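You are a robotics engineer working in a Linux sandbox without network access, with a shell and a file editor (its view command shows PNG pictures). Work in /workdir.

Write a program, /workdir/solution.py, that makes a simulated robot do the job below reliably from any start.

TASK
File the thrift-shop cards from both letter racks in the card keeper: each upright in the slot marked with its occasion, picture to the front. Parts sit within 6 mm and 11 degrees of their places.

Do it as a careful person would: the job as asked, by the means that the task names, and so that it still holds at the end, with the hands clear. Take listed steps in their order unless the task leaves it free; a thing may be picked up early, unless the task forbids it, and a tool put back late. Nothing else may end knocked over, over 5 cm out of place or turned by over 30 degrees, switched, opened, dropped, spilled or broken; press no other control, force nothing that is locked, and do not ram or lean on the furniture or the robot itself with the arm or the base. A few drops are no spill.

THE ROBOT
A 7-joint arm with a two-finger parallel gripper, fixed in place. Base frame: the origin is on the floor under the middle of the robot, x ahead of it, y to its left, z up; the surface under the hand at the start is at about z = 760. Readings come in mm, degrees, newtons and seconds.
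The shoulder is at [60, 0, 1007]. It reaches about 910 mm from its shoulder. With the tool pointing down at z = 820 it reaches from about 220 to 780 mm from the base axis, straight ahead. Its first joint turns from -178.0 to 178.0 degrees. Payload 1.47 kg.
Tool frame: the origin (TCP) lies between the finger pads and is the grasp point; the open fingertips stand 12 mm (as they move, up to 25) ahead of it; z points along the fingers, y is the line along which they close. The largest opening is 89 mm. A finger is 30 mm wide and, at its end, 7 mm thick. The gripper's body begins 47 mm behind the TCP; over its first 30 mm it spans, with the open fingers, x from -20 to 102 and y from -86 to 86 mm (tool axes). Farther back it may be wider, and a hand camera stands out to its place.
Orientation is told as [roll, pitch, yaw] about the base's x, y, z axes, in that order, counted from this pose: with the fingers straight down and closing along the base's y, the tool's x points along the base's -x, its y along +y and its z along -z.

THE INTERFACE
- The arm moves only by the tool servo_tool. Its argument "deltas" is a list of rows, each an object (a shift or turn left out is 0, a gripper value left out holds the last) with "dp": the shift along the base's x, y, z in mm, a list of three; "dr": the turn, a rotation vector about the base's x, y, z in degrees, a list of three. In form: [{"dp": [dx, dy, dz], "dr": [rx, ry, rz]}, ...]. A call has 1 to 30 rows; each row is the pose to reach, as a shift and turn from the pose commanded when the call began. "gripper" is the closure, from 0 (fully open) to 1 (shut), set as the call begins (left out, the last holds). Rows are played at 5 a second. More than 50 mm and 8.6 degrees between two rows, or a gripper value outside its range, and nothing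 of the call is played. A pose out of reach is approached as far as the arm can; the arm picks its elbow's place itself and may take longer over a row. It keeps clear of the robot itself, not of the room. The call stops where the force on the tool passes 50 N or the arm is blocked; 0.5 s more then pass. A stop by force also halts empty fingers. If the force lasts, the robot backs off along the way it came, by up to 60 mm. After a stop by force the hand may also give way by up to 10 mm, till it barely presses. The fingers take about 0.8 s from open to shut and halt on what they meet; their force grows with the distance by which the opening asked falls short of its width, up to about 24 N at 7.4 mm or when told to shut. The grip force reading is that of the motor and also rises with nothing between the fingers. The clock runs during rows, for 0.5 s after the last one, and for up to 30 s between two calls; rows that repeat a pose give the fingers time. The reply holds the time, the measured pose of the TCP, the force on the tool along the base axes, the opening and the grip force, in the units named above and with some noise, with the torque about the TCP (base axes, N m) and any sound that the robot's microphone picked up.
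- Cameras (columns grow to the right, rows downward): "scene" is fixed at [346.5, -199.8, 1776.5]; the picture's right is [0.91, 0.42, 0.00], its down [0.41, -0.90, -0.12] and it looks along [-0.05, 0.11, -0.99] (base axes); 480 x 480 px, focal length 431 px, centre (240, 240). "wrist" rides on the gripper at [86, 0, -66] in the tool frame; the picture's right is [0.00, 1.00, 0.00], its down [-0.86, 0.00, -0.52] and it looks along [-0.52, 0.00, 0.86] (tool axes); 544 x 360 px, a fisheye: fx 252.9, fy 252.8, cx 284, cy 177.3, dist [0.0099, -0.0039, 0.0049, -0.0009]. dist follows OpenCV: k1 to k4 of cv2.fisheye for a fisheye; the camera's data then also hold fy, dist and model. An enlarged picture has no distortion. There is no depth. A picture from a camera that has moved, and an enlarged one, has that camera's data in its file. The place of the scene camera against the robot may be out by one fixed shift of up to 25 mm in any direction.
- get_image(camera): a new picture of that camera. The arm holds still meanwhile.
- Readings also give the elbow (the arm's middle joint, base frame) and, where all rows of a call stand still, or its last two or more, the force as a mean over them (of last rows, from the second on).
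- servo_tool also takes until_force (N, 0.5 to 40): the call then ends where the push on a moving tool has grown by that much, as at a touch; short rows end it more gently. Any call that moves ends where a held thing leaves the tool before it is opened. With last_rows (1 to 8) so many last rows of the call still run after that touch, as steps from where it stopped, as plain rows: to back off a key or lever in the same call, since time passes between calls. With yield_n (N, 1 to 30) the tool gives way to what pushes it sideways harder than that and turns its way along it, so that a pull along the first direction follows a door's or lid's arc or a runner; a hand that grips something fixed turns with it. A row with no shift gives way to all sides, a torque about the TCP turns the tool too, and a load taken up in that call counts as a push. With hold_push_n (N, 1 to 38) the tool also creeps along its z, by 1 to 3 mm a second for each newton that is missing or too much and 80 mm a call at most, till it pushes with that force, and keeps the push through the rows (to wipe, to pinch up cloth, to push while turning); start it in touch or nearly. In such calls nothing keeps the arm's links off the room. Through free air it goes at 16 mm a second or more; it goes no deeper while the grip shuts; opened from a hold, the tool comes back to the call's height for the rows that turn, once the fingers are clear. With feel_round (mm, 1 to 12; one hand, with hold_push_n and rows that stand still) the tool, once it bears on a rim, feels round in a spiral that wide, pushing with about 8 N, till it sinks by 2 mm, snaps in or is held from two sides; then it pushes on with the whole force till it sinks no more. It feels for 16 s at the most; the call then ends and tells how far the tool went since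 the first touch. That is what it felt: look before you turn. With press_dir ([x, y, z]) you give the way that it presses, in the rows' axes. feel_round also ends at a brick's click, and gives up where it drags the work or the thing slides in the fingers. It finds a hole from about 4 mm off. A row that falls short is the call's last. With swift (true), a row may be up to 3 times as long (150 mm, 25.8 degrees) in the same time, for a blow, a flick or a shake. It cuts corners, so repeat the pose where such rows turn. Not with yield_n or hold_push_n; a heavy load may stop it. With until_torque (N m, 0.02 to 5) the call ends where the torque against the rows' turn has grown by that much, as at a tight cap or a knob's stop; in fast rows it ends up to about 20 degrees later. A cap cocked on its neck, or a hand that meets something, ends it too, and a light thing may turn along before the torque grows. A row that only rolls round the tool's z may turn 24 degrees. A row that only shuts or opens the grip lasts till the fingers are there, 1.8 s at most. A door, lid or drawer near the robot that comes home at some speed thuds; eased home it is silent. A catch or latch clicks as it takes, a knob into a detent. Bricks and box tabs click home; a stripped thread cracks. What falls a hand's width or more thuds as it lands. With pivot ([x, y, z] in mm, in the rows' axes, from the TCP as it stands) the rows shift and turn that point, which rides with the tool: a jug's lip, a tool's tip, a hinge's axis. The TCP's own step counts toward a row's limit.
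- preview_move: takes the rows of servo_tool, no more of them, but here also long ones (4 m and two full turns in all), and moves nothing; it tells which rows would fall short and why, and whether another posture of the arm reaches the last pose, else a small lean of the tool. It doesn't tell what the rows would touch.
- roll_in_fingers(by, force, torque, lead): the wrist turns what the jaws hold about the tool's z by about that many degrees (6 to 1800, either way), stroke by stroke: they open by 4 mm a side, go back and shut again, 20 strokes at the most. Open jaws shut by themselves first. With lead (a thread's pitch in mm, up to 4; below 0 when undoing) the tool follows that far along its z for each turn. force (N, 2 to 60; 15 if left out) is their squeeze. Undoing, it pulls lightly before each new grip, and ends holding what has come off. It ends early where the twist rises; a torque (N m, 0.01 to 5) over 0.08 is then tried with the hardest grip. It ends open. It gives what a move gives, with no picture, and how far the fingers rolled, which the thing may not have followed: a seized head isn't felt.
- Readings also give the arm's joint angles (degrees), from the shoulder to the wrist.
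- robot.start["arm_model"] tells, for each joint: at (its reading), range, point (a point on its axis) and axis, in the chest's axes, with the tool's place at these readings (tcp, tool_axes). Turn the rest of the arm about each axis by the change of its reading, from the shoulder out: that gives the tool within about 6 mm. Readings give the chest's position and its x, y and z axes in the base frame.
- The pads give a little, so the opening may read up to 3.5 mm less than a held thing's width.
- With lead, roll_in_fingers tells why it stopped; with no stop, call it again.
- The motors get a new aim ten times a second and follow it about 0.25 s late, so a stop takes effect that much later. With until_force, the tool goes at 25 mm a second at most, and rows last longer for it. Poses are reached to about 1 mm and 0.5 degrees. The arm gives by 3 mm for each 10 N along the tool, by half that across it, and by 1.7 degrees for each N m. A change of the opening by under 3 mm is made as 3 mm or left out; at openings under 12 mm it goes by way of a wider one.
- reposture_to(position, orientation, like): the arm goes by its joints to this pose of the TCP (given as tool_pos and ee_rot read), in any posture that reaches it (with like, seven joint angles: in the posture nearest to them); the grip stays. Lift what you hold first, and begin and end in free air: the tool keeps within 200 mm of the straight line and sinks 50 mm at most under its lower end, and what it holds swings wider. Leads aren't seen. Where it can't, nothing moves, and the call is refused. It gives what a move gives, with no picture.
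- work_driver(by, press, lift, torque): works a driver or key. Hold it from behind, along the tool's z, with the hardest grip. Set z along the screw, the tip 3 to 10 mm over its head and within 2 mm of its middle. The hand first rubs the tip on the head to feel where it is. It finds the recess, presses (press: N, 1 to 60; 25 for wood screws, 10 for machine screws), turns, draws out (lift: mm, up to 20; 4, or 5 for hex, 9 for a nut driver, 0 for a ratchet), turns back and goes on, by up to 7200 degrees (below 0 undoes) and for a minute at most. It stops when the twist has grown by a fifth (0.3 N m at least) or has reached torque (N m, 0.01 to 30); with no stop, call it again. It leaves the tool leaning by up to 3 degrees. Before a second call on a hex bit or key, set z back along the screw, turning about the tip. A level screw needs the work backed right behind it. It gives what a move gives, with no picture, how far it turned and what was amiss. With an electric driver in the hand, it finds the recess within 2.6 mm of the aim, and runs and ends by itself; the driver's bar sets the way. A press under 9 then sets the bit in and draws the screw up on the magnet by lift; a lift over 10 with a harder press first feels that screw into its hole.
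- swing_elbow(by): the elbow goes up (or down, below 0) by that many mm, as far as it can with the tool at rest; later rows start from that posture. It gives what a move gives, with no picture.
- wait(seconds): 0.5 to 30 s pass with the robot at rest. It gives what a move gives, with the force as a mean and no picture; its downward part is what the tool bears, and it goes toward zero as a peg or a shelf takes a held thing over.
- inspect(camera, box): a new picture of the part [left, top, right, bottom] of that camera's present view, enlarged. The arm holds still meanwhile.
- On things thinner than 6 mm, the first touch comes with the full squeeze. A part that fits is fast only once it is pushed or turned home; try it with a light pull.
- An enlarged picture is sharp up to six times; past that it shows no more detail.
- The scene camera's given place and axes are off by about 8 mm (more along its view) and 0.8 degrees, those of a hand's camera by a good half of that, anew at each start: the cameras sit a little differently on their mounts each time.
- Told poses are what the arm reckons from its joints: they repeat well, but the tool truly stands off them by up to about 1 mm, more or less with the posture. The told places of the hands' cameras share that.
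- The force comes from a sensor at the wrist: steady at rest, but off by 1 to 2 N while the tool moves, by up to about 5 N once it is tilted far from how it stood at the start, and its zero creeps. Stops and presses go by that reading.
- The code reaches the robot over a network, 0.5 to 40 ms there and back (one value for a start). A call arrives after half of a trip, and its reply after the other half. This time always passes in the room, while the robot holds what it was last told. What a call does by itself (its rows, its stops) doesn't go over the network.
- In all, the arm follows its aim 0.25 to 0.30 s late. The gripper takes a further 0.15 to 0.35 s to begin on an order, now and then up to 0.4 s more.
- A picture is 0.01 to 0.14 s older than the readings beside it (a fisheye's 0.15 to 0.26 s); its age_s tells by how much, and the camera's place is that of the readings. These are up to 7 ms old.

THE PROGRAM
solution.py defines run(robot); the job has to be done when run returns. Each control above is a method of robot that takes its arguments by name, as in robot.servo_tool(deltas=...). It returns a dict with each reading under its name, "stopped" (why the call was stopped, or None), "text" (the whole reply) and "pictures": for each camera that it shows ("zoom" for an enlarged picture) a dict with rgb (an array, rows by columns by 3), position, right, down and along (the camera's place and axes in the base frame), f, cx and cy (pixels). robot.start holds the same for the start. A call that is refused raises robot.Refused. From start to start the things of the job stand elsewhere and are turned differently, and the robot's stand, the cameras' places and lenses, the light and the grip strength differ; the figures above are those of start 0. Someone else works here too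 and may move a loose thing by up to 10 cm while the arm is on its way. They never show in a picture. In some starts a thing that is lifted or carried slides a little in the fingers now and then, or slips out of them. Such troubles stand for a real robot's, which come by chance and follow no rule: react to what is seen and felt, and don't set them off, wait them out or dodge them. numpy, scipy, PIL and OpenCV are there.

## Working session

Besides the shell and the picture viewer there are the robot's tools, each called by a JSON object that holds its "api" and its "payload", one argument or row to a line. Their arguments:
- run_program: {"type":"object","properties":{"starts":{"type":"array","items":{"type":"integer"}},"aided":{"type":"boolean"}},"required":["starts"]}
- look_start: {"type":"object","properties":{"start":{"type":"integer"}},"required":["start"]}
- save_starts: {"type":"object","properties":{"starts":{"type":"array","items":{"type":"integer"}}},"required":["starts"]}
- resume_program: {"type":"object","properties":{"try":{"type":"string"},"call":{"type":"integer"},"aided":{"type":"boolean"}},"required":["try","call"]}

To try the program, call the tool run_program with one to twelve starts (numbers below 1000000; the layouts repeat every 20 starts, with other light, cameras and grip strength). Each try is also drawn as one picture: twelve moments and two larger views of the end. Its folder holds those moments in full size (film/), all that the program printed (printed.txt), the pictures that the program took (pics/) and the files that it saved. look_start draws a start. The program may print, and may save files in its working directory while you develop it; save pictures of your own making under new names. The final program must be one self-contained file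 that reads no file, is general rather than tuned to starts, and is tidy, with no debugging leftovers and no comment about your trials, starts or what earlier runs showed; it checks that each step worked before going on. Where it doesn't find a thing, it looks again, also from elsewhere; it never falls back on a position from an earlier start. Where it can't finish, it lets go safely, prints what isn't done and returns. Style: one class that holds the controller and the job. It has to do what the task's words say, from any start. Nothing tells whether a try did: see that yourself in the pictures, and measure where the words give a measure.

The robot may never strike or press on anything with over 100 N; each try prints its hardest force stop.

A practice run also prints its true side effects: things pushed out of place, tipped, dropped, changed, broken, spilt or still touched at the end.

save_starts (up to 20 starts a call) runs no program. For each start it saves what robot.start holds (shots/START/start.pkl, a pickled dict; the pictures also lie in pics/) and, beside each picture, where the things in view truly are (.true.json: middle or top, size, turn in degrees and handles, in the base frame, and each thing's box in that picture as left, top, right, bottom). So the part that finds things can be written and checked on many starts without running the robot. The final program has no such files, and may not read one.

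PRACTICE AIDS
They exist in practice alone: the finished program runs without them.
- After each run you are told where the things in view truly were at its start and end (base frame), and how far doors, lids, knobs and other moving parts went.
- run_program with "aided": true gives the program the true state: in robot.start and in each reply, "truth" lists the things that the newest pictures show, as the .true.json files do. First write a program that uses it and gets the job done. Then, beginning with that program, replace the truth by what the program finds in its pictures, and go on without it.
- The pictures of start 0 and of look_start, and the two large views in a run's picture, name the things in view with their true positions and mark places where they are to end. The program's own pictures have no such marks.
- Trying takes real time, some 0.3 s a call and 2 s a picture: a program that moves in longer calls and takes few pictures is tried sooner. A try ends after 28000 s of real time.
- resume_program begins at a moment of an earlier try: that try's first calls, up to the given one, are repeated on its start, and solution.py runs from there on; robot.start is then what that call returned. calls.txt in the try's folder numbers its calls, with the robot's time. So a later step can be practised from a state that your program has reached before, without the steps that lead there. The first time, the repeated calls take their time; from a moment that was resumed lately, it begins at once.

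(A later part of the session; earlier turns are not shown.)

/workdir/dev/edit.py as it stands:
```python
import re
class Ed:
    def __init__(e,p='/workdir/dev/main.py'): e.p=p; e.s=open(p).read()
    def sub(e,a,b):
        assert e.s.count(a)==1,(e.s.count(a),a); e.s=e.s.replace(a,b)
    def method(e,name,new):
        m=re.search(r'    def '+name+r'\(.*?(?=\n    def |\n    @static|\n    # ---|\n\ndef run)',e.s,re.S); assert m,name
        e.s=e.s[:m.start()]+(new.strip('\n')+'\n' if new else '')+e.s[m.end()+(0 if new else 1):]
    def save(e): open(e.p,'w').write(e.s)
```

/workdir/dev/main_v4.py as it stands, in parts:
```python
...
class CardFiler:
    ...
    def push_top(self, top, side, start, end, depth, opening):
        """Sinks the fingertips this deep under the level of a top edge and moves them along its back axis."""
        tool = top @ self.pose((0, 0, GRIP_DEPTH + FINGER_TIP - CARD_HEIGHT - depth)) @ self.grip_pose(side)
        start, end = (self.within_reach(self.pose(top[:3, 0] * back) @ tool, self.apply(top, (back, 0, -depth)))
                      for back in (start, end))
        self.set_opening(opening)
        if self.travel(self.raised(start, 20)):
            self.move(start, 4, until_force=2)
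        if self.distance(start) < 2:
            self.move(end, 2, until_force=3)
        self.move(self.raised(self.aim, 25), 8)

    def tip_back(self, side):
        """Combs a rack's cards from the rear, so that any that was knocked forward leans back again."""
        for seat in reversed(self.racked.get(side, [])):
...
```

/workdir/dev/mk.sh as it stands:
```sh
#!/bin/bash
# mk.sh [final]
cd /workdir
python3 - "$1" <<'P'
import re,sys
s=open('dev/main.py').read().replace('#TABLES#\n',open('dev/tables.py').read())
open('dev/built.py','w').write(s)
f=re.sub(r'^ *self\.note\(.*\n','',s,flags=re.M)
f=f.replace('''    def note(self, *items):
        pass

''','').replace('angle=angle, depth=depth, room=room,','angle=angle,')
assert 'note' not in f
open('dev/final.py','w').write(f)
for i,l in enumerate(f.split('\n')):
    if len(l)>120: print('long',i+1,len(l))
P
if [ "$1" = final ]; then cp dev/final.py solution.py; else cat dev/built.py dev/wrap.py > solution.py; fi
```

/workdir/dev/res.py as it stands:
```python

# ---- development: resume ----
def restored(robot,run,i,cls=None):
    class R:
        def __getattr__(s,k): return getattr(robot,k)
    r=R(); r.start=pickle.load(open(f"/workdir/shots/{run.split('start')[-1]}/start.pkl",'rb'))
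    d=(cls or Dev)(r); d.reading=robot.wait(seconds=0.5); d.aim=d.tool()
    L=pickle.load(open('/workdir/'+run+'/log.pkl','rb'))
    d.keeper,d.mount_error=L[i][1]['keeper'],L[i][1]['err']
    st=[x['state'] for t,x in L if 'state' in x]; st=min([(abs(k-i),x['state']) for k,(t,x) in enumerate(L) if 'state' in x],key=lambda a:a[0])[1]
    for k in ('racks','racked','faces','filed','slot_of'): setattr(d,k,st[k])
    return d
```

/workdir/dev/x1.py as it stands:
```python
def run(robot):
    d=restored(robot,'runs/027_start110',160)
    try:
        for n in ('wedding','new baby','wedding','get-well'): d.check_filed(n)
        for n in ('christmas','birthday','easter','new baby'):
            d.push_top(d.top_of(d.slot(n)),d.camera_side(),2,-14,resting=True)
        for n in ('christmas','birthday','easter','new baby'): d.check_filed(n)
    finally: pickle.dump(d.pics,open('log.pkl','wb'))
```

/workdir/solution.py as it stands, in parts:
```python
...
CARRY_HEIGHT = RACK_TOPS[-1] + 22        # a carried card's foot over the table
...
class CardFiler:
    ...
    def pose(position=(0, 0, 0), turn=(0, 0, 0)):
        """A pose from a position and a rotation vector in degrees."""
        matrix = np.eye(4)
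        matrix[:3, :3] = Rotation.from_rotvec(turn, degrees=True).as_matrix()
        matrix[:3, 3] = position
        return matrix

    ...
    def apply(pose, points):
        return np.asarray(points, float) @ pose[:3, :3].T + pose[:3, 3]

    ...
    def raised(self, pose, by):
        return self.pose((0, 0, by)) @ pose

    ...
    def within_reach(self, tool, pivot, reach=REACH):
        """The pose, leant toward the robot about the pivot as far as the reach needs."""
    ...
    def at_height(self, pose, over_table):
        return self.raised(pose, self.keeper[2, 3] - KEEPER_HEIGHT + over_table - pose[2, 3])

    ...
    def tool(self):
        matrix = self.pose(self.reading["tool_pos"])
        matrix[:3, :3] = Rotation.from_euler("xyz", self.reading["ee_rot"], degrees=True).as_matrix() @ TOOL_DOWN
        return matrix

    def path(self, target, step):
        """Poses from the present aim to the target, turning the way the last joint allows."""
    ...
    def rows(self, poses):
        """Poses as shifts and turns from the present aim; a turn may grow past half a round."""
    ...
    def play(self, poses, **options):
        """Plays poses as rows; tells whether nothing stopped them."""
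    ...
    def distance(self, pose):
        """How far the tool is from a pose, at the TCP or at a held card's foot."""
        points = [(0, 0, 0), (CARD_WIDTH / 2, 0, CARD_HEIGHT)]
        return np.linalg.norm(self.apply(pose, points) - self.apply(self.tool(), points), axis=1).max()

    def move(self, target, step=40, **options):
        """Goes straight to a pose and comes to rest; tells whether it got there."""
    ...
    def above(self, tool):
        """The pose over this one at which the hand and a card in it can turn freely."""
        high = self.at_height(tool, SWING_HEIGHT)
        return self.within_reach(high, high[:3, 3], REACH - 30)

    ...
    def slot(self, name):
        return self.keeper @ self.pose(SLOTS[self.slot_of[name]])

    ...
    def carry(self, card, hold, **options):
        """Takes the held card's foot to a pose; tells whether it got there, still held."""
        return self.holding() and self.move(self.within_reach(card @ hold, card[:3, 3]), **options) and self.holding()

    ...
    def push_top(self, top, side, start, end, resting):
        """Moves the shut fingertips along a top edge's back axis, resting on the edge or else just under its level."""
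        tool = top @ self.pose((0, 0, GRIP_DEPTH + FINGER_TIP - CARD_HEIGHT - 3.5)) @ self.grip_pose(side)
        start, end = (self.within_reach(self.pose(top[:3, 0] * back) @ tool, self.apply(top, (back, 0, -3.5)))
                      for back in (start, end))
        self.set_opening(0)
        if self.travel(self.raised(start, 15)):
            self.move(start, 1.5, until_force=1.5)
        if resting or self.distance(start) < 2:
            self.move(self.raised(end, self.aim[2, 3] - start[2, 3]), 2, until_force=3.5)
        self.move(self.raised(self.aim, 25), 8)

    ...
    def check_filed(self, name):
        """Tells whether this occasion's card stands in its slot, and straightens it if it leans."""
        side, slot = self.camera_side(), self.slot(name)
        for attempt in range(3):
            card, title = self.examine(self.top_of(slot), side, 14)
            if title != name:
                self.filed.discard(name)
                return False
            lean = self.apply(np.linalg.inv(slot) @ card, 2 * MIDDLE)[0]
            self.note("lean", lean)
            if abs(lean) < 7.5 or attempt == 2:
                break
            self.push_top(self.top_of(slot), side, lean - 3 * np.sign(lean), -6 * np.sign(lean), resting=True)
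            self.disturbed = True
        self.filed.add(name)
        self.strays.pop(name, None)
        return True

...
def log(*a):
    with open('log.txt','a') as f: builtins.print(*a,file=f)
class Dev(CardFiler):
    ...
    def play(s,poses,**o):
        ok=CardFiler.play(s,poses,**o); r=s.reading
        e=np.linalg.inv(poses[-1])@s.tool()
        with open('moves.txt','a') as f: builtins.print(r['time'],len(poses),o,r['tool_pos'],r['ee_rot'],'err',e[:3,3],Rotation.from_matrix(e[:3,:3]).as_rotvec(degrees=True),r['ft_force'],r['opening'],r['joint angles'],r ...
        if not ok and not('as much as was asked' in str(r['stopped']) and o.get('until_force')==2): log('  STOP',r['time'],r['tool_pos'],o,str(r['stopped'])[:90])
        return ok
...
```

```bash
cd /workdir && cat > dev/e27.py <<'P'
from edit import *
e=Ed()
e.sub('''        if resting or self.distance(start) < 2:
            self.move(self.raised(end, self.aim[2, 3] - start[2, 3]), 2, until_force=3.5)
''','''        if self.distance(start) < 2:
            self.move(end, 2, until_force=3)
        elif resting:
            self.play(self.path(self.raised(end, self.aim[2, 3] - start[2, 3] - 0.5), 3), hold_push_n=2.5)
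            self.aim = self.tool()
''')
e.sub("lean - 3 * np.sign(lean), -6 * np.sign(lean), resting=True)","lean - 2 * np.sign(lean), -5.5 * np.sign(lean), resting=True)")
e.save()
P
cd dev && python3 e27.py && cd .. && bash dev/mk.sh; cat dev/res.py dev/x1.py >> solution.py
```

```text
(no output)
```

{"api": "resume_program", "payload": {
  "try": "027_start110",
  "call": 615,
  "aided": true
}}

```text
start 110: the program ran to its end; ended at 1192 s after 128 calls; force stops 0; side effects: none; picture: runs/031_start110/film.png
truly, at the start (base frame, mm): small halloween card middle [155.0, 576.0, 829.0], turned -39.0 degrees; small thank-you card middle [173.0, 599.0, 835.0], turned -39.0 degrees; small new home card middle [192.0, 623.0, 841.0], turned -39.0 degrees; small christmas card middle [211.0, 646.0, 847.0], turned -39.0 degrees; small new baby card middle [230.0, 669.0, 853.0], turned -39.0 degrees; small valentine card middle [248.0, 693.0, 859.0], turned -39.0 degrees; small wedding card middle [543.0, 185.0, 829.0], turned -43.0 degrees; small good luck card middle [564.0, 207.0, 835.0], turned -43.0 degrees; small birthday card middle [584.0, 229.0, 841.0], turned -43.0 degrees; small easter card middle [604.0, 251.0, 847.0], turned -43.0 degrees; small get-well card middle [625.0, 273.0, 853.0], turned -43.0 degrees; long letter rack middle [198.0, 630.0, 789.0], turned -39.0 degrees; card keeper middle [438.0, 453.0, 776.0], turned -45.0 degrees
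truly, at the end (base frame, mm): small halloween card middle [446.0, 385.0, 831.0], turned -45.0 degrees; small thank-you card middle [392.0, 480.0, 831.0], turned -45.0 degrees; small new home card middle [508.0, 449.0, 831.0], turned -45.0 degrees; small christmas card middle [350.0, 438.0, 831.0], turned -45.0 degrees; small new baby card middle [456.0, 545.0, 831.0], turned -45.0 degrees; small valentine card middle [248.0, 693.0, 859.0], turned -39.0 degrees; small wedding card middle [432.0, 519.0, 831.0], turned -45.0 degrees; small good luck card middle [487.0, 428.0, 831.0], turned -45.0 degrees; small birthday card middle [372.0, 459.0, 831.0], turned -45.0 degrees; small easter card middle [424.0, 364.0, 831.0], turned -45.0 degrees; small get-well card middle [412.0, 503.0, 831.0], turned -45.0 degrees; card keeper middle [438.0, 453.0, 776.0], turned -45.0 degrees; white coffee mug middle [514.0, 791.0, 820.0], turned -38.0 degrees; long letter rack middle [198.0, 630.0, 789.0], turned -39.0 degrees; red coaster middle [502.0, 806.0, 762.0], turned -45.0 degrees; front leaf of the gold-bordered star card middle [719.0, 604.0, 768.0], turned to -0.0 degrees (shut 0.0, open 180.0)
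truly, parts that move: front leaf of the gold-bordered star card turns from 0 (shut) to 180 (open) degrees: -0 at the start, -0 to -0 on the way, -0 at the end; front leaf of the bethlehem card turns from 0 (shut) to 180 (open) degrees: -0 at the start, -0 to -0 on the way, -0 at the end
```

```bash
cd /workdir && R=$(ls -d runs/*_start110 | tail -1); grep -vE "fit|title|^card|STOP" $R/log.txt | cut -c1-130; grep -B1 hold_push $R/moves.txt | cut -c1-170
```

```text
    lean [11.2]
  STRAIGHTEN 1035.1
    lean [-3.2]
  FILED wedding True [-1.87 -0.88] 1 [768.0, 895.0] bias None
    lean [-12.4]
  STRAIGHTEN 1051.6
    lean [3.8]
  FILED new baby True [ 2.07 -0.88] 2 [768.0, 895.0] bias None
    lean [-2.8]
  FILED wedding True [-1.87 -0.88] 1 [768.0, 895.0] bias None
    lean [2.8]
  FILED get-well True [1.97 1.24] 1 [768.0, 895.0] bias None
  STRAIGHTEN 1074.0
  STRAIGHTEN 1084.6
  STRAIGHTEN 1093.0
  STRAIGHTEN 1107.8
    lean [-12.2]
  STRAIGHTEN 1125.3
    lean [4.7]
  FILED christmas True [ 2.17 -0.88] 2 [768.0, 895.0] bias None
    lean [-12.1]
  STRAIGHTEN 1141.9
    lean [4.]
  FILED birthday True [ 2.57 -1.59] 1 [768.0, 895.0] bias None
    lean [-11.8]
  STRAIGHTEN 1160.0
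    lean [2.4]
  FILED easter True [ 2.17 -0.53] 1 [768.0, 895.0] bias None
    lean [-12.2]
  STRAIGHTEN 1178.2
    lean [4.4]
  FILED new baby True [ 2.78 -0.17] 2 [768.0, 895.0] bias None
1040.8 12 {'until_force': 1.5} [438.9, 528.3, 919.2] [-0.1, 0.1, 135.3] err [-0.41  0.01 -4.97] [ 0.1   0.1  -0.23] [0.4, -0.2, 0.2] 0.0 [75.7, 43.5, -34.4, 69.0, 23.8, 7
1042.3 5 {'hold_push_n': 2.5} [429.0, 518.2, 919.6] [0.0, -0.2, 135.3] err [-0.29 -0.55 -0.9 ] [-0.   -0.2  -0.23] [-0.1, 0.6, 2.1] 0.0 [77.8, 40.1, -35.0, 74.6, 23.0, 72
--
1057.0 12 {'until_force': 1.5} [446.8, 535.7, 919.5] [-0.2, 0.0, 134.8] err [-0.05 -0.42 -5.27] [0.2  0.   0.27] [0.4, -0.4, 0.0] 0.0 [73.4, 45.6, -32.9, 64.7, 23.6, 75.7
1058.8 6 {'hold_push_n': 2.5} [458.2, 547.0, 919.7] [-0.1, -0.1, 134.8] err [ 0.04 -0.57 -0.7 ] [ 0.1  -0.1   0.27] [0.2, -0.1, 3.0] 0.0 [70.1, 50.3, -31.8, 56.0, 24.5, 7
--
1080.0 12 {'until_force': 1.5} [349.5, 438.9, 919.5] [0.1, 0.1, 134.9] err [-0.56 -0.77 -5.27] [-0.1   0.1   0.17] [0.4, -0.1, 0.2] 0.0 [91.5, 16.4, -38.3, 108.2, 11.7, 5
1081.7 6 {'hold_push_n': 2.5} [338.4, 425.8, 919.1] [0.0, 0.1, 134.8] err [ 0.83  0.35 -0.1 ] [-0.    0.1   0.27] [1.2, 0.3, 2.0] 0.0 [93.1, 12.7, -38.6, 112.6, 9.2, 57.8
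--
1089.5 12 {'until_force': 1.5} [370.7, 459.9, 919.7] [-0.4, -0.2, 135.4] err [-0.39 -0.61 -5.47] [ 0.4  -0.2  -0.33] [0.7, -0.6, -0.4] 0.0 [87.3, 21.9, -36.2, 101.3, 14.7
1091.3 6 {'hold_push_n': 2.5} [358.9, 447.9, 918.7] [-0.1, 0.1, 135.0] err [-0.27  0.22  0.5 ] [0.1  0.1  0.07] [0.4, 0.2, 2.6] 0.0 [89.2, 18.8, -36.7, 105.3, 12.7, 59.9,
--
1103.1 12 {'until_force': 1.5} [424.1, 364.3, 919.7] [-0.3, 0.1, 135.0] err [-0.06 -0.64 -5.47] [0.3  0.1  0.07] [0.5, -0.7, -0.1] 0.0 [83.7, 14.4, -41.6, 111.3, 11.2, 58
1104.8 6 {'hold_push_n': 2.5} [413.2, 352.9, 918.8] [-0.1, -0.1, 135.0] err [ 0.27 -0.87  0.4 ] [ 0.1  -0.1   0.07] [0.5, 0.4, 2.6] 0.0 [84.9, 11.0, -42.1, 115.0, 8.9, 57
--
1115.7 12 {'until_force': 1.5} [455.5, 544.1, 919.6] [-0.2, 0.0, 134.9] err [ 0.18 -0.11 -5.37] [0.2  0.   0.17] [1.1, -0.5, 0.3] 0.0 [70.7, 48.8, -31.5, 58.4, 23.7, 78.1
1117.5 6 {'hold_push_n': 2.5} [444.1, 533.1, 919.0] [0.0, -0.1, 135.3] err [-0.12 -0.27  0.1 ] [-0.   -0.1  -0.23] [1.0, -1.2, 2.4] 0.0 [73.4, 44.7, -32.1, 66.0, 22.8, 75
--
1130.8 12 {'until_force': 1.5} [340.8, 429.2, 919.2] [0.1, 0.2, 135.3] err [ 0.13  0.04 -4.97] [-0.1   0.2  -0.23] [0.4, -0.2, 0.2] 0.0 [92.6, 13.7, -38.4, 111.4, 9.8, 58
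1132.5 6 {'hold_push_n': 2.5} [352.5, 440.8, 919.5] [0.0, 0.1, 134.8] err [ 0.22 -0.73 -0.8 ] [-0.    0.1   0.27] [0.7, -0.6, 2.7] 0.0 [90.7, 17.0, -37.8, 107.5, 11.9, 59
--
1147.4 12 {'until_force': 1.5} [362.2, 450.7, 919.3] [-0.1, -0.2, 135.2] err [ 0.09 -0.19 -5.07] [ 0.1  -0.2  -0.13] [0.6, -0.8, 0.1] 0.0 [89.6, 19.8, -37.8, 104.2, 14.0,
1149.1 6 {'hold_push_n': 2.5} [373.1, 461.8, 919.6] [-0.2, -0.3, 135.2] err [-0.03 -0.15 -0.8 ] [ 0.2  -0.3  -0.13] [-0.2, 0.0, 2.8] 0.0 [87.6, 22.9, -37.0, 100.3, 15.7, 
--
1165.7 12 {'until_force': 1.5} [415.7, 355.4, 919.4] [-0.1, -0.4, 134.7] err [ 0.27 -0.2  -5.17] [ 0.1  -0.4   0.37] [0.0, -0.6, 0.0] 0.0 [85.3, 12.0, -42.9, 114.0, 10.1,
1167.4 6 {'hold_push_n': 2.5} [426.0, 366.4, 919.5] [-0.2, 0.1, 135.2] err [-0.2   0.03 -0.6 ] [ 0.2   0.1  -0.13] [0.7, -0.8, 3.0] 0.0 [83.9, 15.3, -42.1, 110.4, 11.8, 5
--
1183.9 12 {'until_force': 1.5} [446.6, 535.3, 919.4] [0.2, 0.1, 135.2] err [ 0.09  0.21 -5.17] [-0.2   0.1  -0.13] [0.1, -0.6, 0.1] 0.0 [72.9, 45.9, -32.4, 64.0, 23.2, 76
1185.7 6 {'hold_push_n': 2.5} [457.8, 547.0, 919.7] [0.0, 0.1, 135.2] err [-0.24 -0.28 -0.8 ] [ 0.    0.1  -0.13] [0.7, -0.9, 3.0] 0.0 [69.8, 50.4, -31.3, 55.6, 23.9, 79.
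```

```bash
cd /workdir && cat > dev/drop.py <<'P'

# ---- development: forced drops ----
import random
class Dropped(BaseException): pass
class Drop(Dev):
    def insert(s,name,grip,side):
        s.done=getattr(s,'done',set())
        rnd=s.rnd
        if name in s.done or rnd.random()>DROP_P: return Dev.insert(s,name,grip,side)
        s.done.add(name)
        now=s.aim@np.linalg.inv(grip)
        m=s.at_height(s.keeper@s.pose((2,side*35,0)),CARRY_HEIGHT)
        places=[s.at_height(now,CARRY_HEIGHT),m,m,s.at_height(s.slot(name),CARRY_HEIGHT),s.raised(s.slot(name),45)]
        leg=rnd.choices(range(5),[2,4,3,2,1])[0]
        for p in places[:leg]: s.carry(p,grip)
        p=places[leg]; rows=s.path(s.within_reach(p@grip,p[:3,3]),40)
        k=rnd.randrange(len(rows))
        if k>1: s.play(rows[:k-1])
        s.play(rows[max(k-1,0):k+2]+[rows[min(k+1,len(rows)-1)]]*2,gripper=1-9/89)
        s.robot.wait(seconds=1.0)
        s.play([s.aim]*4,gripper=1.0)
        log('DROP',len(s.filed),name,'leg',leg,k,len(rows),'time',s.reading['time'])
        return False
    def retrieve(s,name,points):
        ok=Dev.retrieve(s,name,points)
        if not ok and STOP_AFTER:
            s.fails=getattr(s,'fails',0)+1
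            t=s.T.get(f'small {name} card')
            inrack=t and t['tilt']<12 and abs(s.apply(np.linalg.inv(s.keeper),t['centre'])[1])>170
            if not inrack:
                log('GIVEUP',name); s.move(s.above(s.aim)); raise Dropped
        return ok
STOP_AFTER=True; DROP_P=0.5
def run(robot):
    d=Drop(robot); d.rnd=random.Random(int(np.asarray(robot.start['pictures']['scene']['rgb']).sum()))
    try: d.run()
    except Dropped: pass
    except Exception: log(traceback.format_exc()); raise
    finally: pickle.dump(d.pics,open('log.pkl','wb')); log('done',len(d.filed),d.reading['time'])
P
bash dev/mk.sh; cat dev/drop.py >> solution.py; df -h /workdir | tail -1; du -sh runs
```

```text
/dev/vda        252G   18G   64G  22% /
16G	runs
```

{"api": "run_program", "payload": {
  "starts": [200,202,205,207,209,211,213,216],
  "aided": true
}}

```text
start 200: the program ran to its end; ended at 3461 s after 1948 calls; force stops 0; side effects: none; picture: runs/032_start200/film.png
truly, at the start (base frame, mm): small halloween card middle [396.0, 145.0, 829.0], turned -98.0 degrees; small thank-you card middle [426.0, 141.0, 835.0], turned -98.0 degrees; small new home card middle [456.0, 137.0, 841.0], turned -98.0 degrees; small christmas card middle [485.0, 132.0, 847.0], turned -98.0 degrees; small new baby card middle [515.0, 128.0, 853.0], turned -98.0 degrees; small valentine card middle [545.0, 124.0, 859.0], turned -98.0 degrees; small wedding card middle [367.0, -406.0, 829.0], turned -81.0 degrees; small good luck card middle [397.0, -401.0, 835.0], turned -81.0 degrees; small birthday card middle [427.0, -397.0, 841.0], turned -81.0 degrees; small easter card middle [456.0, -392.0, 847.0], turned -81.0 degrees; small get-well card middle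 [486.0, -388.0, 853.0], turned -81.0 degrees; short letter rack middle [421.0, -397.0, 786.0], turned -81.0 degrees
truly, at the end (base frame, mm): small halloween card middle [422.0, -193.0, 831.0], turned -92.0 degrees; small thank-you card middle [456.0, -89.0, 831.0], turned -92.0 degrees; small new home card middle [523.0, -196.0, 831.0], turned -92.0 degrees; small christmas card middle [406.0, -86.0, 831.0], turned -92.0 degrees; small new baby card middle [557.0, -92.0, 831.0], turned -92.0 degrees; small valentine card middle [452.0, -193.0, 831.0], turned -92.0 degrees; small wedding card middle [527.0, -89.0, 831.0], turned -92.0 degrees; small good luck card middle [491.0, -194.0, 831.0], turned -92.0 degrees; small birthday card middle [433.0, -86.0, 831.0], turned -92.0 degrees; small easter card middle [494.0, -81.0, 844.0], turned 88.0 degrees; small get-well card middle [486.0, -388.0, 853.0], turned -82.0 degrees; card keeper middle [475.0, -141.0, 776.0], turned -92.0 degrees; long letter rack middle [465.0, 135.0, 789.0], turned -98.0 degrees; short letter rack middle [421.0, -397.0, 786.0], turned -82.0 degrees; white coffee mug middle [772.0, 45.0, 820.0], turned -83.0 degrees; front leaf of the gold-bordered star card middle [785.0, -232.0, 768.0], turned to -0.0 degrees (shut 0.0, open 180.0)
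truly, parts that move: front leaf of the gold-bordered star card turns from 0 (shut) to 180 (open) degrees: -0 at the start, -0 to -0 on the way, -0 at the end; front leaf of the bethlehem card turns from 0 (shut) to 180 (open) degrees: -0 at the start, -0 to -0 on the way, -0 at the end; front leaf of the navy silent night card turns from 0 (shut) to 180 (open) degrees: -0 at the start, -0 to -0 on the way, -0 at the end; journal cover turns from 0 (shut) to 192 (open) degrees: -0 at the start, -0 to -0 on the way, -0 at the end; front leaf of the blue best-wishes card turns from 0 (shut) to 180 (open) degrees: -0 at the start, -0 to -0 on the way, -0 at the end; front leaf of the blue holy night card turns from 0 (shut) to 180 (open) degrees: 0.1 at the start, 0.1 to 0.1 on the way, 0.1 at the end; flap of the kraft envelope turns from 0 (shut) to 180 (open) degrees: -0 at the start, -0 to -0 on the way, -0 at the end; flap of the cream envelope turns from 0 (shut) to 180 (open) degrees: 0.3 at the start, 0.3 to 0.3 on the way, 0.3 at the end

start 202: the program ran to its end; ended at 2005 s after 1130 calls; force stops 0; side effects: none; picture: runs/032_start202/film.png
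truly, at the start (base frame, mm): small halloween card middle [201.0, 593.0, 829.0], turned -56.0 degrees; small thank-you card middle [226.0, 610.0, 835.0], turned -56.0 degrees; small new home card middle [251.0, 627.0, 841.0], turned -56.0 degrees; small christmas card middle [276.0, 644.0, 847.0], turned -56.0 degrees; small new baby card middle [301.0, 660.0, 853.0], turned -56.0 degrees; small valentine card middle [326.0, 677.0, 859.0], turned -56.0 degrees; small wedding card middle [548.0, 179.0, 829.0], turned -35.0 degrees; small good luck card middle [565.0, 204.0, 835.0], turned -35.0 degrees; small birthday card middle [583.0, 228.0, 841.0], turned -35.0 degrees; small easter card middle [600.0, 253.0, 847.0], turned -35.0 degrees; small get-well card middle [617.0, 277.0, 853.0], turned -35.0 degrees; card keeper middle [438.0, 453.0, 776.0], turned -45.0 degrees; long letter rack middle [259.0, 632.0, 789.0], turned -56.0 degrees
truly, at the end (base frame, mm): small halloween card middle [444.0, 380.0, 831.0], turned -45.0 degrees; small thank-you card middle [393.0, 481.0, 831.0], turned -45.0 degrees; small new home card middle [536.0, 464.0, 844.0], turned 135.0 degrees; small christmas card middle [277.0, 644.0, 847.0], turned -56.0 degrees; small new baby card middle [301.0, 661.0, 853.0], turned -56.0 degrees; small valentine card middle [326.0, 678.0, 859.0], turned -56.0 degrees; small wedding card middle [436.0, 523.0, 831.0], turned -45.0 degrees; small good luck card middle [490.0, 430.0, 831.0], turned -45.0 degrees; small birthday card middle [365.0, 454.0, 831.0], turned -45.0 degrees; small easter card middle [592.0, 243.0, 847.0], turned -35.0 degrees; small get-well card middle [412.0, 505.0, 831.0], turned -45.0 degrees; card keeper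 middle [438.0, 453.0, 776.0], turned -45.0 degrees; long letter rack middle [259.0, 632.0, 789.0], turned -56.0 degrees; short letter rack middle [580.0, 224.0, 786.0], turned -35.0 degrees
truly, parts that move: front leaf of the bethlehem card turns from 0 (shut) to 180 (open) degrees: -0 at the start, -0 to -0 on the way, -0 at the end; front leaf of the gold-bordered star card turns from 0 (shut) to 180 (open) degrees: -0 at the start, -0 to -0 on the way, -0 at the end; front leaf of the navy silent night card turns from 0 (shut) to 180 (open) degrees: -0 at the start, -0 to -0 on the way, -0 at the end; journal cover turns from 0 (shut) to 192 (open) degrees: -0 at the start, -0 to -0 on the way, -0 at the end; front leaf of the blue best-wishes card turns from 0 (shut) to 180 (open) degrees: -0 at the start, -0 to -0 on the way, -0 at the end; front leaf of the blue holy night card turns from 0 (shut) to 180 (open) degrees: 0.1 at the start, 0.1 to 0.1 on the way, 0.1 at the end; third journal page turns from 0 (shut) to 178 (open) degrees: -0 at the start, -0 to -0 on the way, -0 at the end; flap of the cream envelope turns from 0 (shut) to 180 (open) degrees: 0.3 at the start, 0.3 to 0.3 on the way, 0.3 at the end

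start 205: the program ran to its end; ended at 1955 s after 1116 calls; force stops 0; side effects: none; picture: runs/032_start205/film.png
truly, at the start (base frame, mm): small halloween card middle [355.0, 212.0, 829.0], turned -94.0 degrees; small thank-you card middle [385.0, 210.0, 835.0], turned -94.0 degrees; small new home card middle [415.0, 209.0, 841.0], turned -94.0 degrees; small christmas card middle [445.0, 207.0, 847.0], turned -94.0 degrees; small new baby card middle [475.0, 205.0, 853.0], turned -94.0 degrees; small valentine card middle [505.0, 203.0, 859.0], turned -94.0 degrees; small wedding card middle [354.0, -302.0, 829.0], turned -94.0 degrees; small good luck card middle [383.0, -304.0, 835.0], turned -94.0 degrees; small birthday card middle [413.0, -306.0, 841.0], turned -94.0 degrees; small easter card middle [443.0, -308.0, 847.0], turned -94.0 degrees; small get-well card middle [473.0, -310.0, 853.0], turned -94.0 degrees; short letter rack middle [408.0, -306.0, 786.0], turned -94.0 degrees; journal cover middle [582.0, -485.0, 799.0], turned to -0.0 degrees (shut 0.0, open 192.0); brown junk journal middle [588.0, -492.0, 779.0], turned -102.0 degrees; card keeper middle [430.0, -40.0, 776.0], turned -90.0 degrees; front leaf of the bethlehem card middle [712.0, -189.0, 772.0], turned to -0.0 degrees (shut 0.0, open 180.0)
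truly, at the end (base frame, mm): small halloween card middle [390.0, -93.0, 831.0], turned -91.0 degrees; small thank-you card middle [422.0, 11.0, 831.0], turned -91.0 degrees; small new home card middle [474.0, -94.0, 831.0], turned -91.0 degrees; small christmas card middle [357.0, 14.0, 831.0], turned -91.0 degrees; small new baby card middle [507.0, 11.0, 831.0], turned -91.0 degrees; small valentine card middle [420.0, -93.0, 831.0], turned -91.0 degrees; small wedding card middle [481.0, 9.0, 831.0], turned -91.0 degrees; small good luck card middle [450.0, -93.0, 831.0], turned -91.0 degrees; small birthday card middle [392.0, 12.0, 831.0], turned -91.0 degrees; small easter card middle [359.0, -91.0, 831.0], turned -91.0 degrees; small get-well card middle [452.0, 11.0, 831.0], turned -91.0 degrees; card keeper middle [434.0, -41.0, 776.0], turned -91.0 degrees; long letter rack middle [424.0, 208.0, 789.0], turned -93.0 degrees; white coffee mug middle [722.0, 145.0, 820.0], turned -83.0 degrees; short letter rack middle [407.0, -306.0, 786.0], turned -94.0 degrees; red coaster middle [725.0, 164.0, 762.0], turned -90.0 degrees
truly, parts that move: journal cover turns from 0 (shut) to 192 (open) degrees: -0 at the start, -0 to -0 on the way, -0 at the end; front leaf of the bethlehem card turns from 0 (shut) to 180 (open) degrees: -0 at the start, -0 to -0 on the way, -0 at the end; front leaf of the gold-bordered star card turns from 0 (shut) to 180 (open) degrees: -0 at the start, -0 to -0 on the way, -0 at the end; front leaf of the blue best-wishes card turns from 0 (shut) to 180 (open) degrees: -0 at the start, -0 to -0 on the way, -0 at the end; front leaf of the navy silent night card turns from 0 (shut) to 180 (open) degrees: -0 at the start, -0 to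 -0 on the way, -0 at the end; flap of the cream envelope turns from 0 (shut) to 180 (open) degrees: 0.3 at the start, 0.3 to 0.3 on the way, 0.3 at the end; flap of the kraft envelope turns from 0 (shut) to 180 (open) degrees: -0 at the start, -0 to -0 on the way, -0 at the end
All cards are filed.

start 207: the program ran to its end; ended at 484 s after 333 calls; force stops 0; side effects: none; picture: runs/032_start207/film.png
truly, at the start (base frame, mm): small halloween card middle [89.0, 482.0, 829.0], turned -45.0 degrees; small thank-you card middle [110.0, 504.0, 835.0], turned -45.0 degrees; small new home card middle [132.0, 525.0, 841.0], turned -45.0 degrees; small christmas card middle [153.0, 546.0, 847.0], turned -45.0 degrees; small new baby card middle [174.0, 568.0, 853.0], turned -45.0 degrees; small valentine card middle [195.0, 589.0, 859.0], turned -45.0 degrees; small wedding card middle [485.0, 135.0, 829.0], turned -45.0 degrees; small good luck card middle [507.0, 156.0, 835.0], turned -45.0 degrees; small birthday card middle [528.0, 177.0, 841.0], turned -45.0 degrees; small easter card middle [549.0, 198.0, 847.0], turned -45.0 degrees; small get-well card middle [570.0, 219.0, 853.0], turned -45.0 degrees; short letter rack middle [524.0, 173.0, 786.0], turned -45.0 degrees; card keeper middle [368.0, 382.0, 776.0], turned -45.0 degrees; journal cover middle [790.0, 175.0, 799.0], turned to -0.0 degrees (shut 0.0, open 192.0); brown junk journal middle [799.0, 175.0, 779.0], turned -57.0 degrees; front leaf of the bethlehem card middle [673.0, 476.0, 772.0], turned to -0.0 degrees (shut 0.0, open 180.0)
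truly, at the end (base frame, mm): small halloween card middle [89.0, 482.0, 829.0], turned -45.0 degrees; small thank-you card middle [110.0, 504.0, 835.0], turned -45.0 degrees; small new home card middle [132.0, 525.0, 841.0], turned -45.0 degrees; small christmas card middle [153.0, 546.0, 847.0], turned -45.0 degrees; small new baby card middle [174.0, 568.0, 853.0], turned -45.0 degrees; small valentine card middle [195.0, 589.0, 859.0], turned -45.0 degrees; small wedding card middle [363.0, 452.0, 831.0], turned -45.0 degrees; small good luck card middle [416.0, 357.0, 831.0], turned -45.0 degrees; small birthday card middle [210.0, 301.0, 760.0], turned -46.0 degrees; small easter card middle [549.0, 198.0, 847.0], turned -45.0 degrees; small get-well card middle [570.0, 219.0, 853.0], turned -45.0 degrees
truly, parts that move: journal cover turns from 0 (shut) to 192 (open) degrees: -0 at the start, -0 to -0 on the way, -0 at the end; front leaf of the bethlehem card turns from 0 (shut) to 180 (open) degrees: -0 at the start, -0 to -0 on the way, -0 at the end; front leaf of the gold-bordered star card turns from 0 (shut) to 180 (open) degrees: -0 at the start, -0 to -0 on the way, -0 at the end; front leaf of the navy silent night card turns from 0 (shut) to 180 (open) degrees: -0 at the start, -0 to -0 on the way, -0 at the end; front leaf of the blue best-wishes card turns from 0 (shut) to 180 (open) degrees: -0 at the start, -0 to -0 on the way, -0 at the end

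start 209: the program ran to its end; ended at 1525 s after 901 calls; force stops 0; side effects: none; picture: runs/032_start209/film.png
truly, at the start (base frame, mm): small halloween card middle [368.0, 314.0, 829.0], turned -62.0 degrees; small thank-you card middle [394.0, 328.0, 835.0], turned -62.0 degrees; small new home card middle [421.0, 342.0, 841.0], turned -62.0 degrees; small christmas card middle [447.0, 357.0, 847.0], turned -62.0 degrees; small new baby card middle [474.0, 371.0, 853.0], turned -62.0 degrees; small valentine card middle [500.0, 385.0, 859.0], turned -62.0 degrees; small wedding card middle [363.0, -207.0, 829.0], turned -82.0 degrees; small good luck card middle [393.0, -203.0, 835.0], turned -82.0 degrees; small birthday card middle [423.0, -199.0, 841.0], turned -82.0 degrees; small easter card middle [452.0, -195.0, 847.0], turned -82.0 degrees; small get-well card middle [482.0, -191.0, 853.0], turned -82.0 degrees; short letter rack middle [417.0, -200.0, 786.0], turned -82.0 degrees; card keeper middle [480.0, 60.0, 776.0], turned -90.0 degrees; journal cover middle [632.0, -385.0, 799.0], turned to -0.0 degrees (shut 0.0, open 192.0)
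truly, at the end (base frame, mm): small halloween card middle [437.0, 7.0, 831.0], turned -90.0 degrees; small thank-you card middle [467.0, 112.0, 831.0], turned -90.0 degrees; small new home card middle [527.0, 7.0, 831.0], turned -90.0 degrees; small christmas card middle [407.0, 112.0, 831.0], turned -90.0 degrees; small new baby card middle [557.0, 113.0, 831.0], turned -90.0 degrees; small valentine card middle [467.0, 6.0, 831.0], turned -90.0 degrees; small wedding card middle [523.0, 112.0, 831.0], turned -90.0 degrees; small good luck card middle [498.0, 7.0, 831.0], turned -90.0 degrees; small birthday card middle [437.0, 112.0, 831.0], turned -90.0 degrees; small easter card middle [407.0, 9.0, 831.0], turned -90.0 degrees; small get-well card middle [498.0, 112.0, 831.0], turned -90.0 degrees; card keeper middle [480.0, 60.0, 776.0], turned -90.0 degrees; long letter rack middle [428.0, 346.0, 789.0], turned -62.0 degrees; white coffee mug middle [772.0, 245.0, 820.0], turned -83.0 degrees; short letter rack middle [417.0, -200.0, 786.0], turned -82.0 degrees; red coaster middle [775.0, 264.0, 762.0], turned -90.0 degrees
truly, parts that move: journal cover turns from 0 (shut) to 192 (open) degrees: -0 at the start, -0 to -0 on the way, -0 at the end; front leaf of the gold-bordered star card turns from 0 (shut) to 180 (open) degrees: -0 at the start, -0 to -0 on the way, -0 at the end; front leaf of the bethlehem card turns from 0 (shut) to 180 (open) degrees: -0 at the start, -0 to -0 on the way, -0 at the end; front leaf of the navy silent night card turns from 0 (shut) to 180 (open) degrees: -0 at the start, -0 to -0 on the way, -0 at the end; front leaf of the blue best-wishes card turns from 0 (shut) to 180 (open) degrees: -0 at the start, -0 to -0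 on the way, -0 at the end; third journal page turns from 0 (shut) to 178 (open) degrees: -0 at the start, -0 to -0 on the way, -0 at the end; front leaf of the blue holy night card turns from 0 (shut) to 180 (open) degrees: 0.1 at the start, 0.1 to 0.1 on the way, 0.1 at the end; front leaf of the birthday card turns from 0 (shut) to 180 (open) degrees: -0 at the start, -0 to -0 on the way, -0 at the end
All cards are filed.

start 211: the program ran to its end; ended at 2211 s after 1239 calls; force stops 0; side effects: none; picture: runs/032_start211/film.png
truly, at the start (base frame, mm): small halloween card middle [127.0, 472.0, 829.0], turned -65.0 degrees; small thank-you card middle [154.0, 485.0, 835.0], turned -65.0 degrees; small new home card middle [181.0, 498.0, 841.0], turned -65.0 degrees; small christmas card middle [208.0, 510.0, 847.0], turned -65.0 degrees; small new baby card middle [235.0, 523.0, 853.0], turned -65.0 degrees; small valentine card middle [262.0, 536.0, 859.0], turned -65.0 degrees; small wedding card middle [513.0, 62.0, 829.0], turned -45.0 degrees; small good luck card middle [535.0, 83.0, 835.0], turned -45.0 degrees; small birthday card middle [556.0, 104.0, 841.0], turned -45.0 degrees; small easter card middle [577.0, 126.0, 847.0], turned -45.0 degrees; small get-well card middle [598.0, 147.0, 853.0], turned -45.0 degrees; card keeper middle [403.0, 347.0, 776.0], turned -45.0 degrees; short letter rack middle [552.0, 100.0, 786.0], turned -45.0 degrees; long letter rack middle [189.0, 502.0, 789.0], turned -65.0 degrees
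truly, at the end (base frame, mm): small halloween card middle [407.0, 276.0, 831.0], turned -45.0 degrees; small thank-you card middle [352.0, 373.0, 831.0], turned -45.0 degrees; small new home card middle [475.0, 343.0, 831.0], turned -45.0 degrees; small christmas card middle [311.0, 328.0, 831.0], turned -45.0 degrees; small new baby card middle [420.0, 437.0, 831.0], turned -45.0 degrees; small valentine card middle [431.0, 300.0, 831.0], turned -45.0 degrees; small wedding card middle [401.0, 416.0, 831.0], turned -45.0 degrees; small good luck card middle [449.0, 318.0, 831.0], turned -45.0 degrees; small birthday card middle [337.0, 353.0, 831.0], turned -45.0 degrees; small easter card middle [389.0, 258.0, 831.0], turned -45.0 degrees; small get-well card middle [378.0, 396.0, 831.0], turned -45.0 degrees; card keeper middle [403.0, 347.0, 776.0], turned -45.0 degrees; short letter rack middle [551.0, 100.0, 786.0], turned -45.0 degrees; front leaf of the bethlehem card middle [708.0, 441.0, 772.0], turned to -0.0 degrees (shut 0.0, open 180.0); bethlehem card middle [708.0, 441.0, 771.0], turned 46.0 degrees; long letter rack middle [189.0, 502.0, 789.0], turned -65.0 degrees
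truly, parts that move: front leaf of the gold-bordered star card turns from 0 (shut) to 180 (open) degrees: -0 at the start, -0 to -0 on the way, -0 at the end; front leaf of the bethlehem card turns from 0 (shut) to 180 (open) degrees: -0 at the start, -0 to -0 on the way, -0 at the end; front leaf of the navy silent night card turns from 0 (shut) to 180 (open) degrees: -0 at the start, -0 to -0 on the way, -0 at the end; journal cover turns from 0 (shut) to 192 (open) degrees: -0 at the start, -0 to -0 on the way, -0 at the end; front leaf of the blue best-wishes card turns from 0 (shut) to 180 (open) degrees: -0 at the start, -0 to -0 on the way, -0 at the end; front leaf of the blue holy night card turns from 0 (shut) to 180 (open) degrees: 0.1 at the start, 0.1 to 0.1 on the way, 0.1 at the end; third journal page turns from 0 (shut) to 178 (open) degrees: -0 at the start, -0 to -0 on the way, -0 at the end; flap of the kraft envelope turns from 0 (shut) to 180 (open) degrees: -0 at the start, -0 to -0 on the way, -0 at the end
All cards are filed.

start 213: the program ran to its end; ended at 1995 s after 1130 calls; force stops 0; side effects: none; picture: runs/032_start213/film.png
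truly, at the start (base frame, mm): small halloween card middle [143.0, 436.0, 829.0], turned -20.0 degrees; small thank-you card middle [153.0, 464.0, 835.0], turned -20.0 degrees; small new home card middle [164.0, 492.0, 841.0], turned -20.0 degrees; small christmas card middle [174.0, 520.0, 847.0], turned -20.0 degrees; small new baby card middle [184.0, 548.0, 853.0], turned -20.0 degrees; small valentine card middle [195.0, 577.0, 859.0], turned -20.0 degrees; small wedding card middle [510.0, 89.0, 829.0], turned -51.0 degrees; small good luck card middle [533.0, 108.0, 835.0], turned -51.0 degrees; small birthday card middle [556.0, 126.0, 841.0], turned -51.0 degrees; small easter card middle [580.0, 145.0, 847.0], turned -51.0 degrees; small get-well card middle [603.0, 164.0, 853.0], turned -51.0 degrees; card keeper middle [403.0, 347.0, 776.0], turned -45.0 degrees; short letter rack middle [552.0, 123.0, 786.0], turned -51.0 degrees; long letter rack middle [167.0, 501.0, 789.0], turned -20.0 degrees
truly, at the end (base frame, mm): small halloween card middle [410.0, 279.0, 831.0], turned -45.0 degrees; small thank-you card middle [357.0, 374.0, 831.0], turned -45.0 degrees; small new home card middle [471.0, 340.0, 831.0], turned -45.0 degrees; small christmas card middle [314.0, 332.0, 831.0], turned -45.0 degrees; small new baby card middle [420.0, 437.0, 831.0], turned -45.0 degrees; small valentine card middle [429.0, 302.0, 831.0], turned -45.0 degrees; small wedding card middle [400.0, 416.0, 831.0], turned -45.0 degrees; small good luck card middle [450.0, 317.0, 831.0], turned -45.0 degrees; small birthday card middle [335.0, 353.0, 831.0], turned -45.0 degrees; small easter card middle [388.0, 258.0, 831.0], turned -45.0 degrees; small get-well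 card middle [378.0, 396.0, 831.0], turned -45.0 degrees; card keeper middle [403.0, 347.0, 776.0], turned -45.0 degrees; short letter rack middle [552.0, 123.0, 786.0], turned -51.0 degrees; front leaf of the bethlehem card middle [708.0, 441.0, 772.0], turned to -0.0 degrees (shut 0.0, open 180.0); front leaf of the gold-bordered star card middle [684.0, 498.0, 768.0], turned to -0.0 degrees (shut 0.0, open 180.0); front leaf of the navy silent night card middle [696.0, 510.0, 769.0], turned to -0.0 degrees (shut 0.0, open 180.0)
truly, parts that move: front leaf of the bethlehem card turns from 0 (shut) to 180 (open) degrees: -0 at the start, -0 to -0 on the way, -0 at the end; front leaf of the gold-bordered star card turns from 0 (shut) to 180 (open) degrees: -0 at the start, -0 to -0 on the way, -0 at the end; front leaf of the navy silent night card turns from 0 (shut) to 180 (open) degrees: -0 at the start, -0 to -0 on the way, -0 at the end; journal cover turns from 0 (shut) to 192 (open) degrees: -0 at the start, -0 to -0 on the way, -0 at the end; front leaf of the blue best-wishes card turns from 0 (shut) to 180 (open) degrees: -0 at the start, -0 to -0 on the way, -0 at the end; front leaf of the blue holy night card turns from 0 (shut) to 180 (open) degrees: 0.1 at the start, 0.1 to 0.1 on the way, 0.1 at the end; flap of the cream envelope turns from 0 (shut) to 180 (open) degrees: 0.3 at the start, 0.3 to 0.3 on the way, 0.3 at the end; flap of the kraft envelope turns from 0 (shut) to 180 (open) degrees: -0 at the start, -0 to -0 on the way, -0 at the end
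All cards are filed.

start 216: the program ran to its end; ended at 288 s after 166 calls; force stops 0; side effects: none; picture: runs/032_start216/film.png
truly, at the start (base frame, mm): small halloween card middle [184.0, 581.0, 829.0], turned -50.0 degrees; small thank-you card middle [207.0, 600.0, 835.0], turned -50.0 degrees; small new home card middle [230.0, 619.0, 841.0], turned -50.0 degrees; small christmas card middle [253.0, 639.0, 847.0], turned -50.0 degrees; small new baby card middle [276.0, 658.0, 853.0], turned -50.0 degrees; small valentine card middle [299.0, 677.0, 859.0], turned -50.0 degrees; small wedding card middle [567.0, 219.0, 829.0], turned -45.0 degrees; small good luck card middle [588.0, 240.0, 835.0], turned -45.0 degrees; small birthday card middle [609.0, 261.0, 841.0], turned -45.0 degrees; small easter card middle [630.0, 283.0, 847.0], turned -45.0 degrees; small get-well card middle [651.0, 304.0, 853.0], turned -45.0 degrees; short letter rack middle [605.0, 257.0, 786.0], turned -45.0 degrees; card keeper middle [438.0, 453.0, 776.0], turned -45.0 degrees
truly, at the end (base frame, mm): small halloween card middle [184.0, 581.0, 829.0], turned -50.0 degrees; small thank-you card middle [207.0, 600.0, 835.0], turned -50.0 degrees; small new home card middle [230.0, 619.0, 841.0], turned -50.0 degrees; small christmas card middle [253.0, 639.0, 847.0], turned -50.0 degrees; small new baby card middle [276.0, 658.0, 853.0], turned -50.0 degrees; small valentine card middle [299.0, 677.0, 859.0], turned -50.0 degrees; small wedding card middle [500.0, 592.0, 778.0], turned -45.0 degrees; small good luck card middle [588.0, 240.0, 835.0], turned -45.0 degrees; small birthday card middle [609.0, 261.0, 841.0], turned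 -45.0 degrees; small easter card middle [630.0, 283.0, 847.0], turned -45.0 degrees; small get-well card middle [651.0, 304.0, 853.0], turned -45.0 degrees; card keeper middle [438.0, 453.0, 776.0], turned -45.0 degrees; long letter rack middle [237.0, 625.0, 789.0], turned -50.0 degrees; short letter rack middle [605.0, 257.0, 786.0], turned -45.0 degrees; white coffee mug middle [514.0, 791.0, 820.0], turned -38.0 degrees
truly, parts that move: front leaf of the bethlehem card turns from 0 (shut) to 180 (open) degrees: -0 at the start, -0 to -0 on the way, -0 at the end; front leaf of the gold-bordered star card turns from 0 (shut) to 180 (open) degrees: -0 at the start, -0 to -0 on the way, -0 at the end; front leaf of the navy silent night card turns from 0 (shut) to 180 (open) degrees: -0 at the start, -0 to -0 on the way, -0 at the end; journal cover turns from 0 (shut) to 192 (open) degrees: -0 at the start, -0 to -0 on the way, -0 at the end; front leaf of the blue best-wishes card turns from 0 (shut) to 180 (open) degrees: -0 at the start, -0 to -0 on the way, -0 at the end; flap of the kraft envelope turns from 0 (shut) to 180 (open) degrees: -0 at the start, -0 to -0 on the way, -0 at the end; flap of the cream envelope turns from 0 (shut) to 180 (open) degrees: 0.3 at the start, 0.3 to 0.3 on the way, 0.3 at the end
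```

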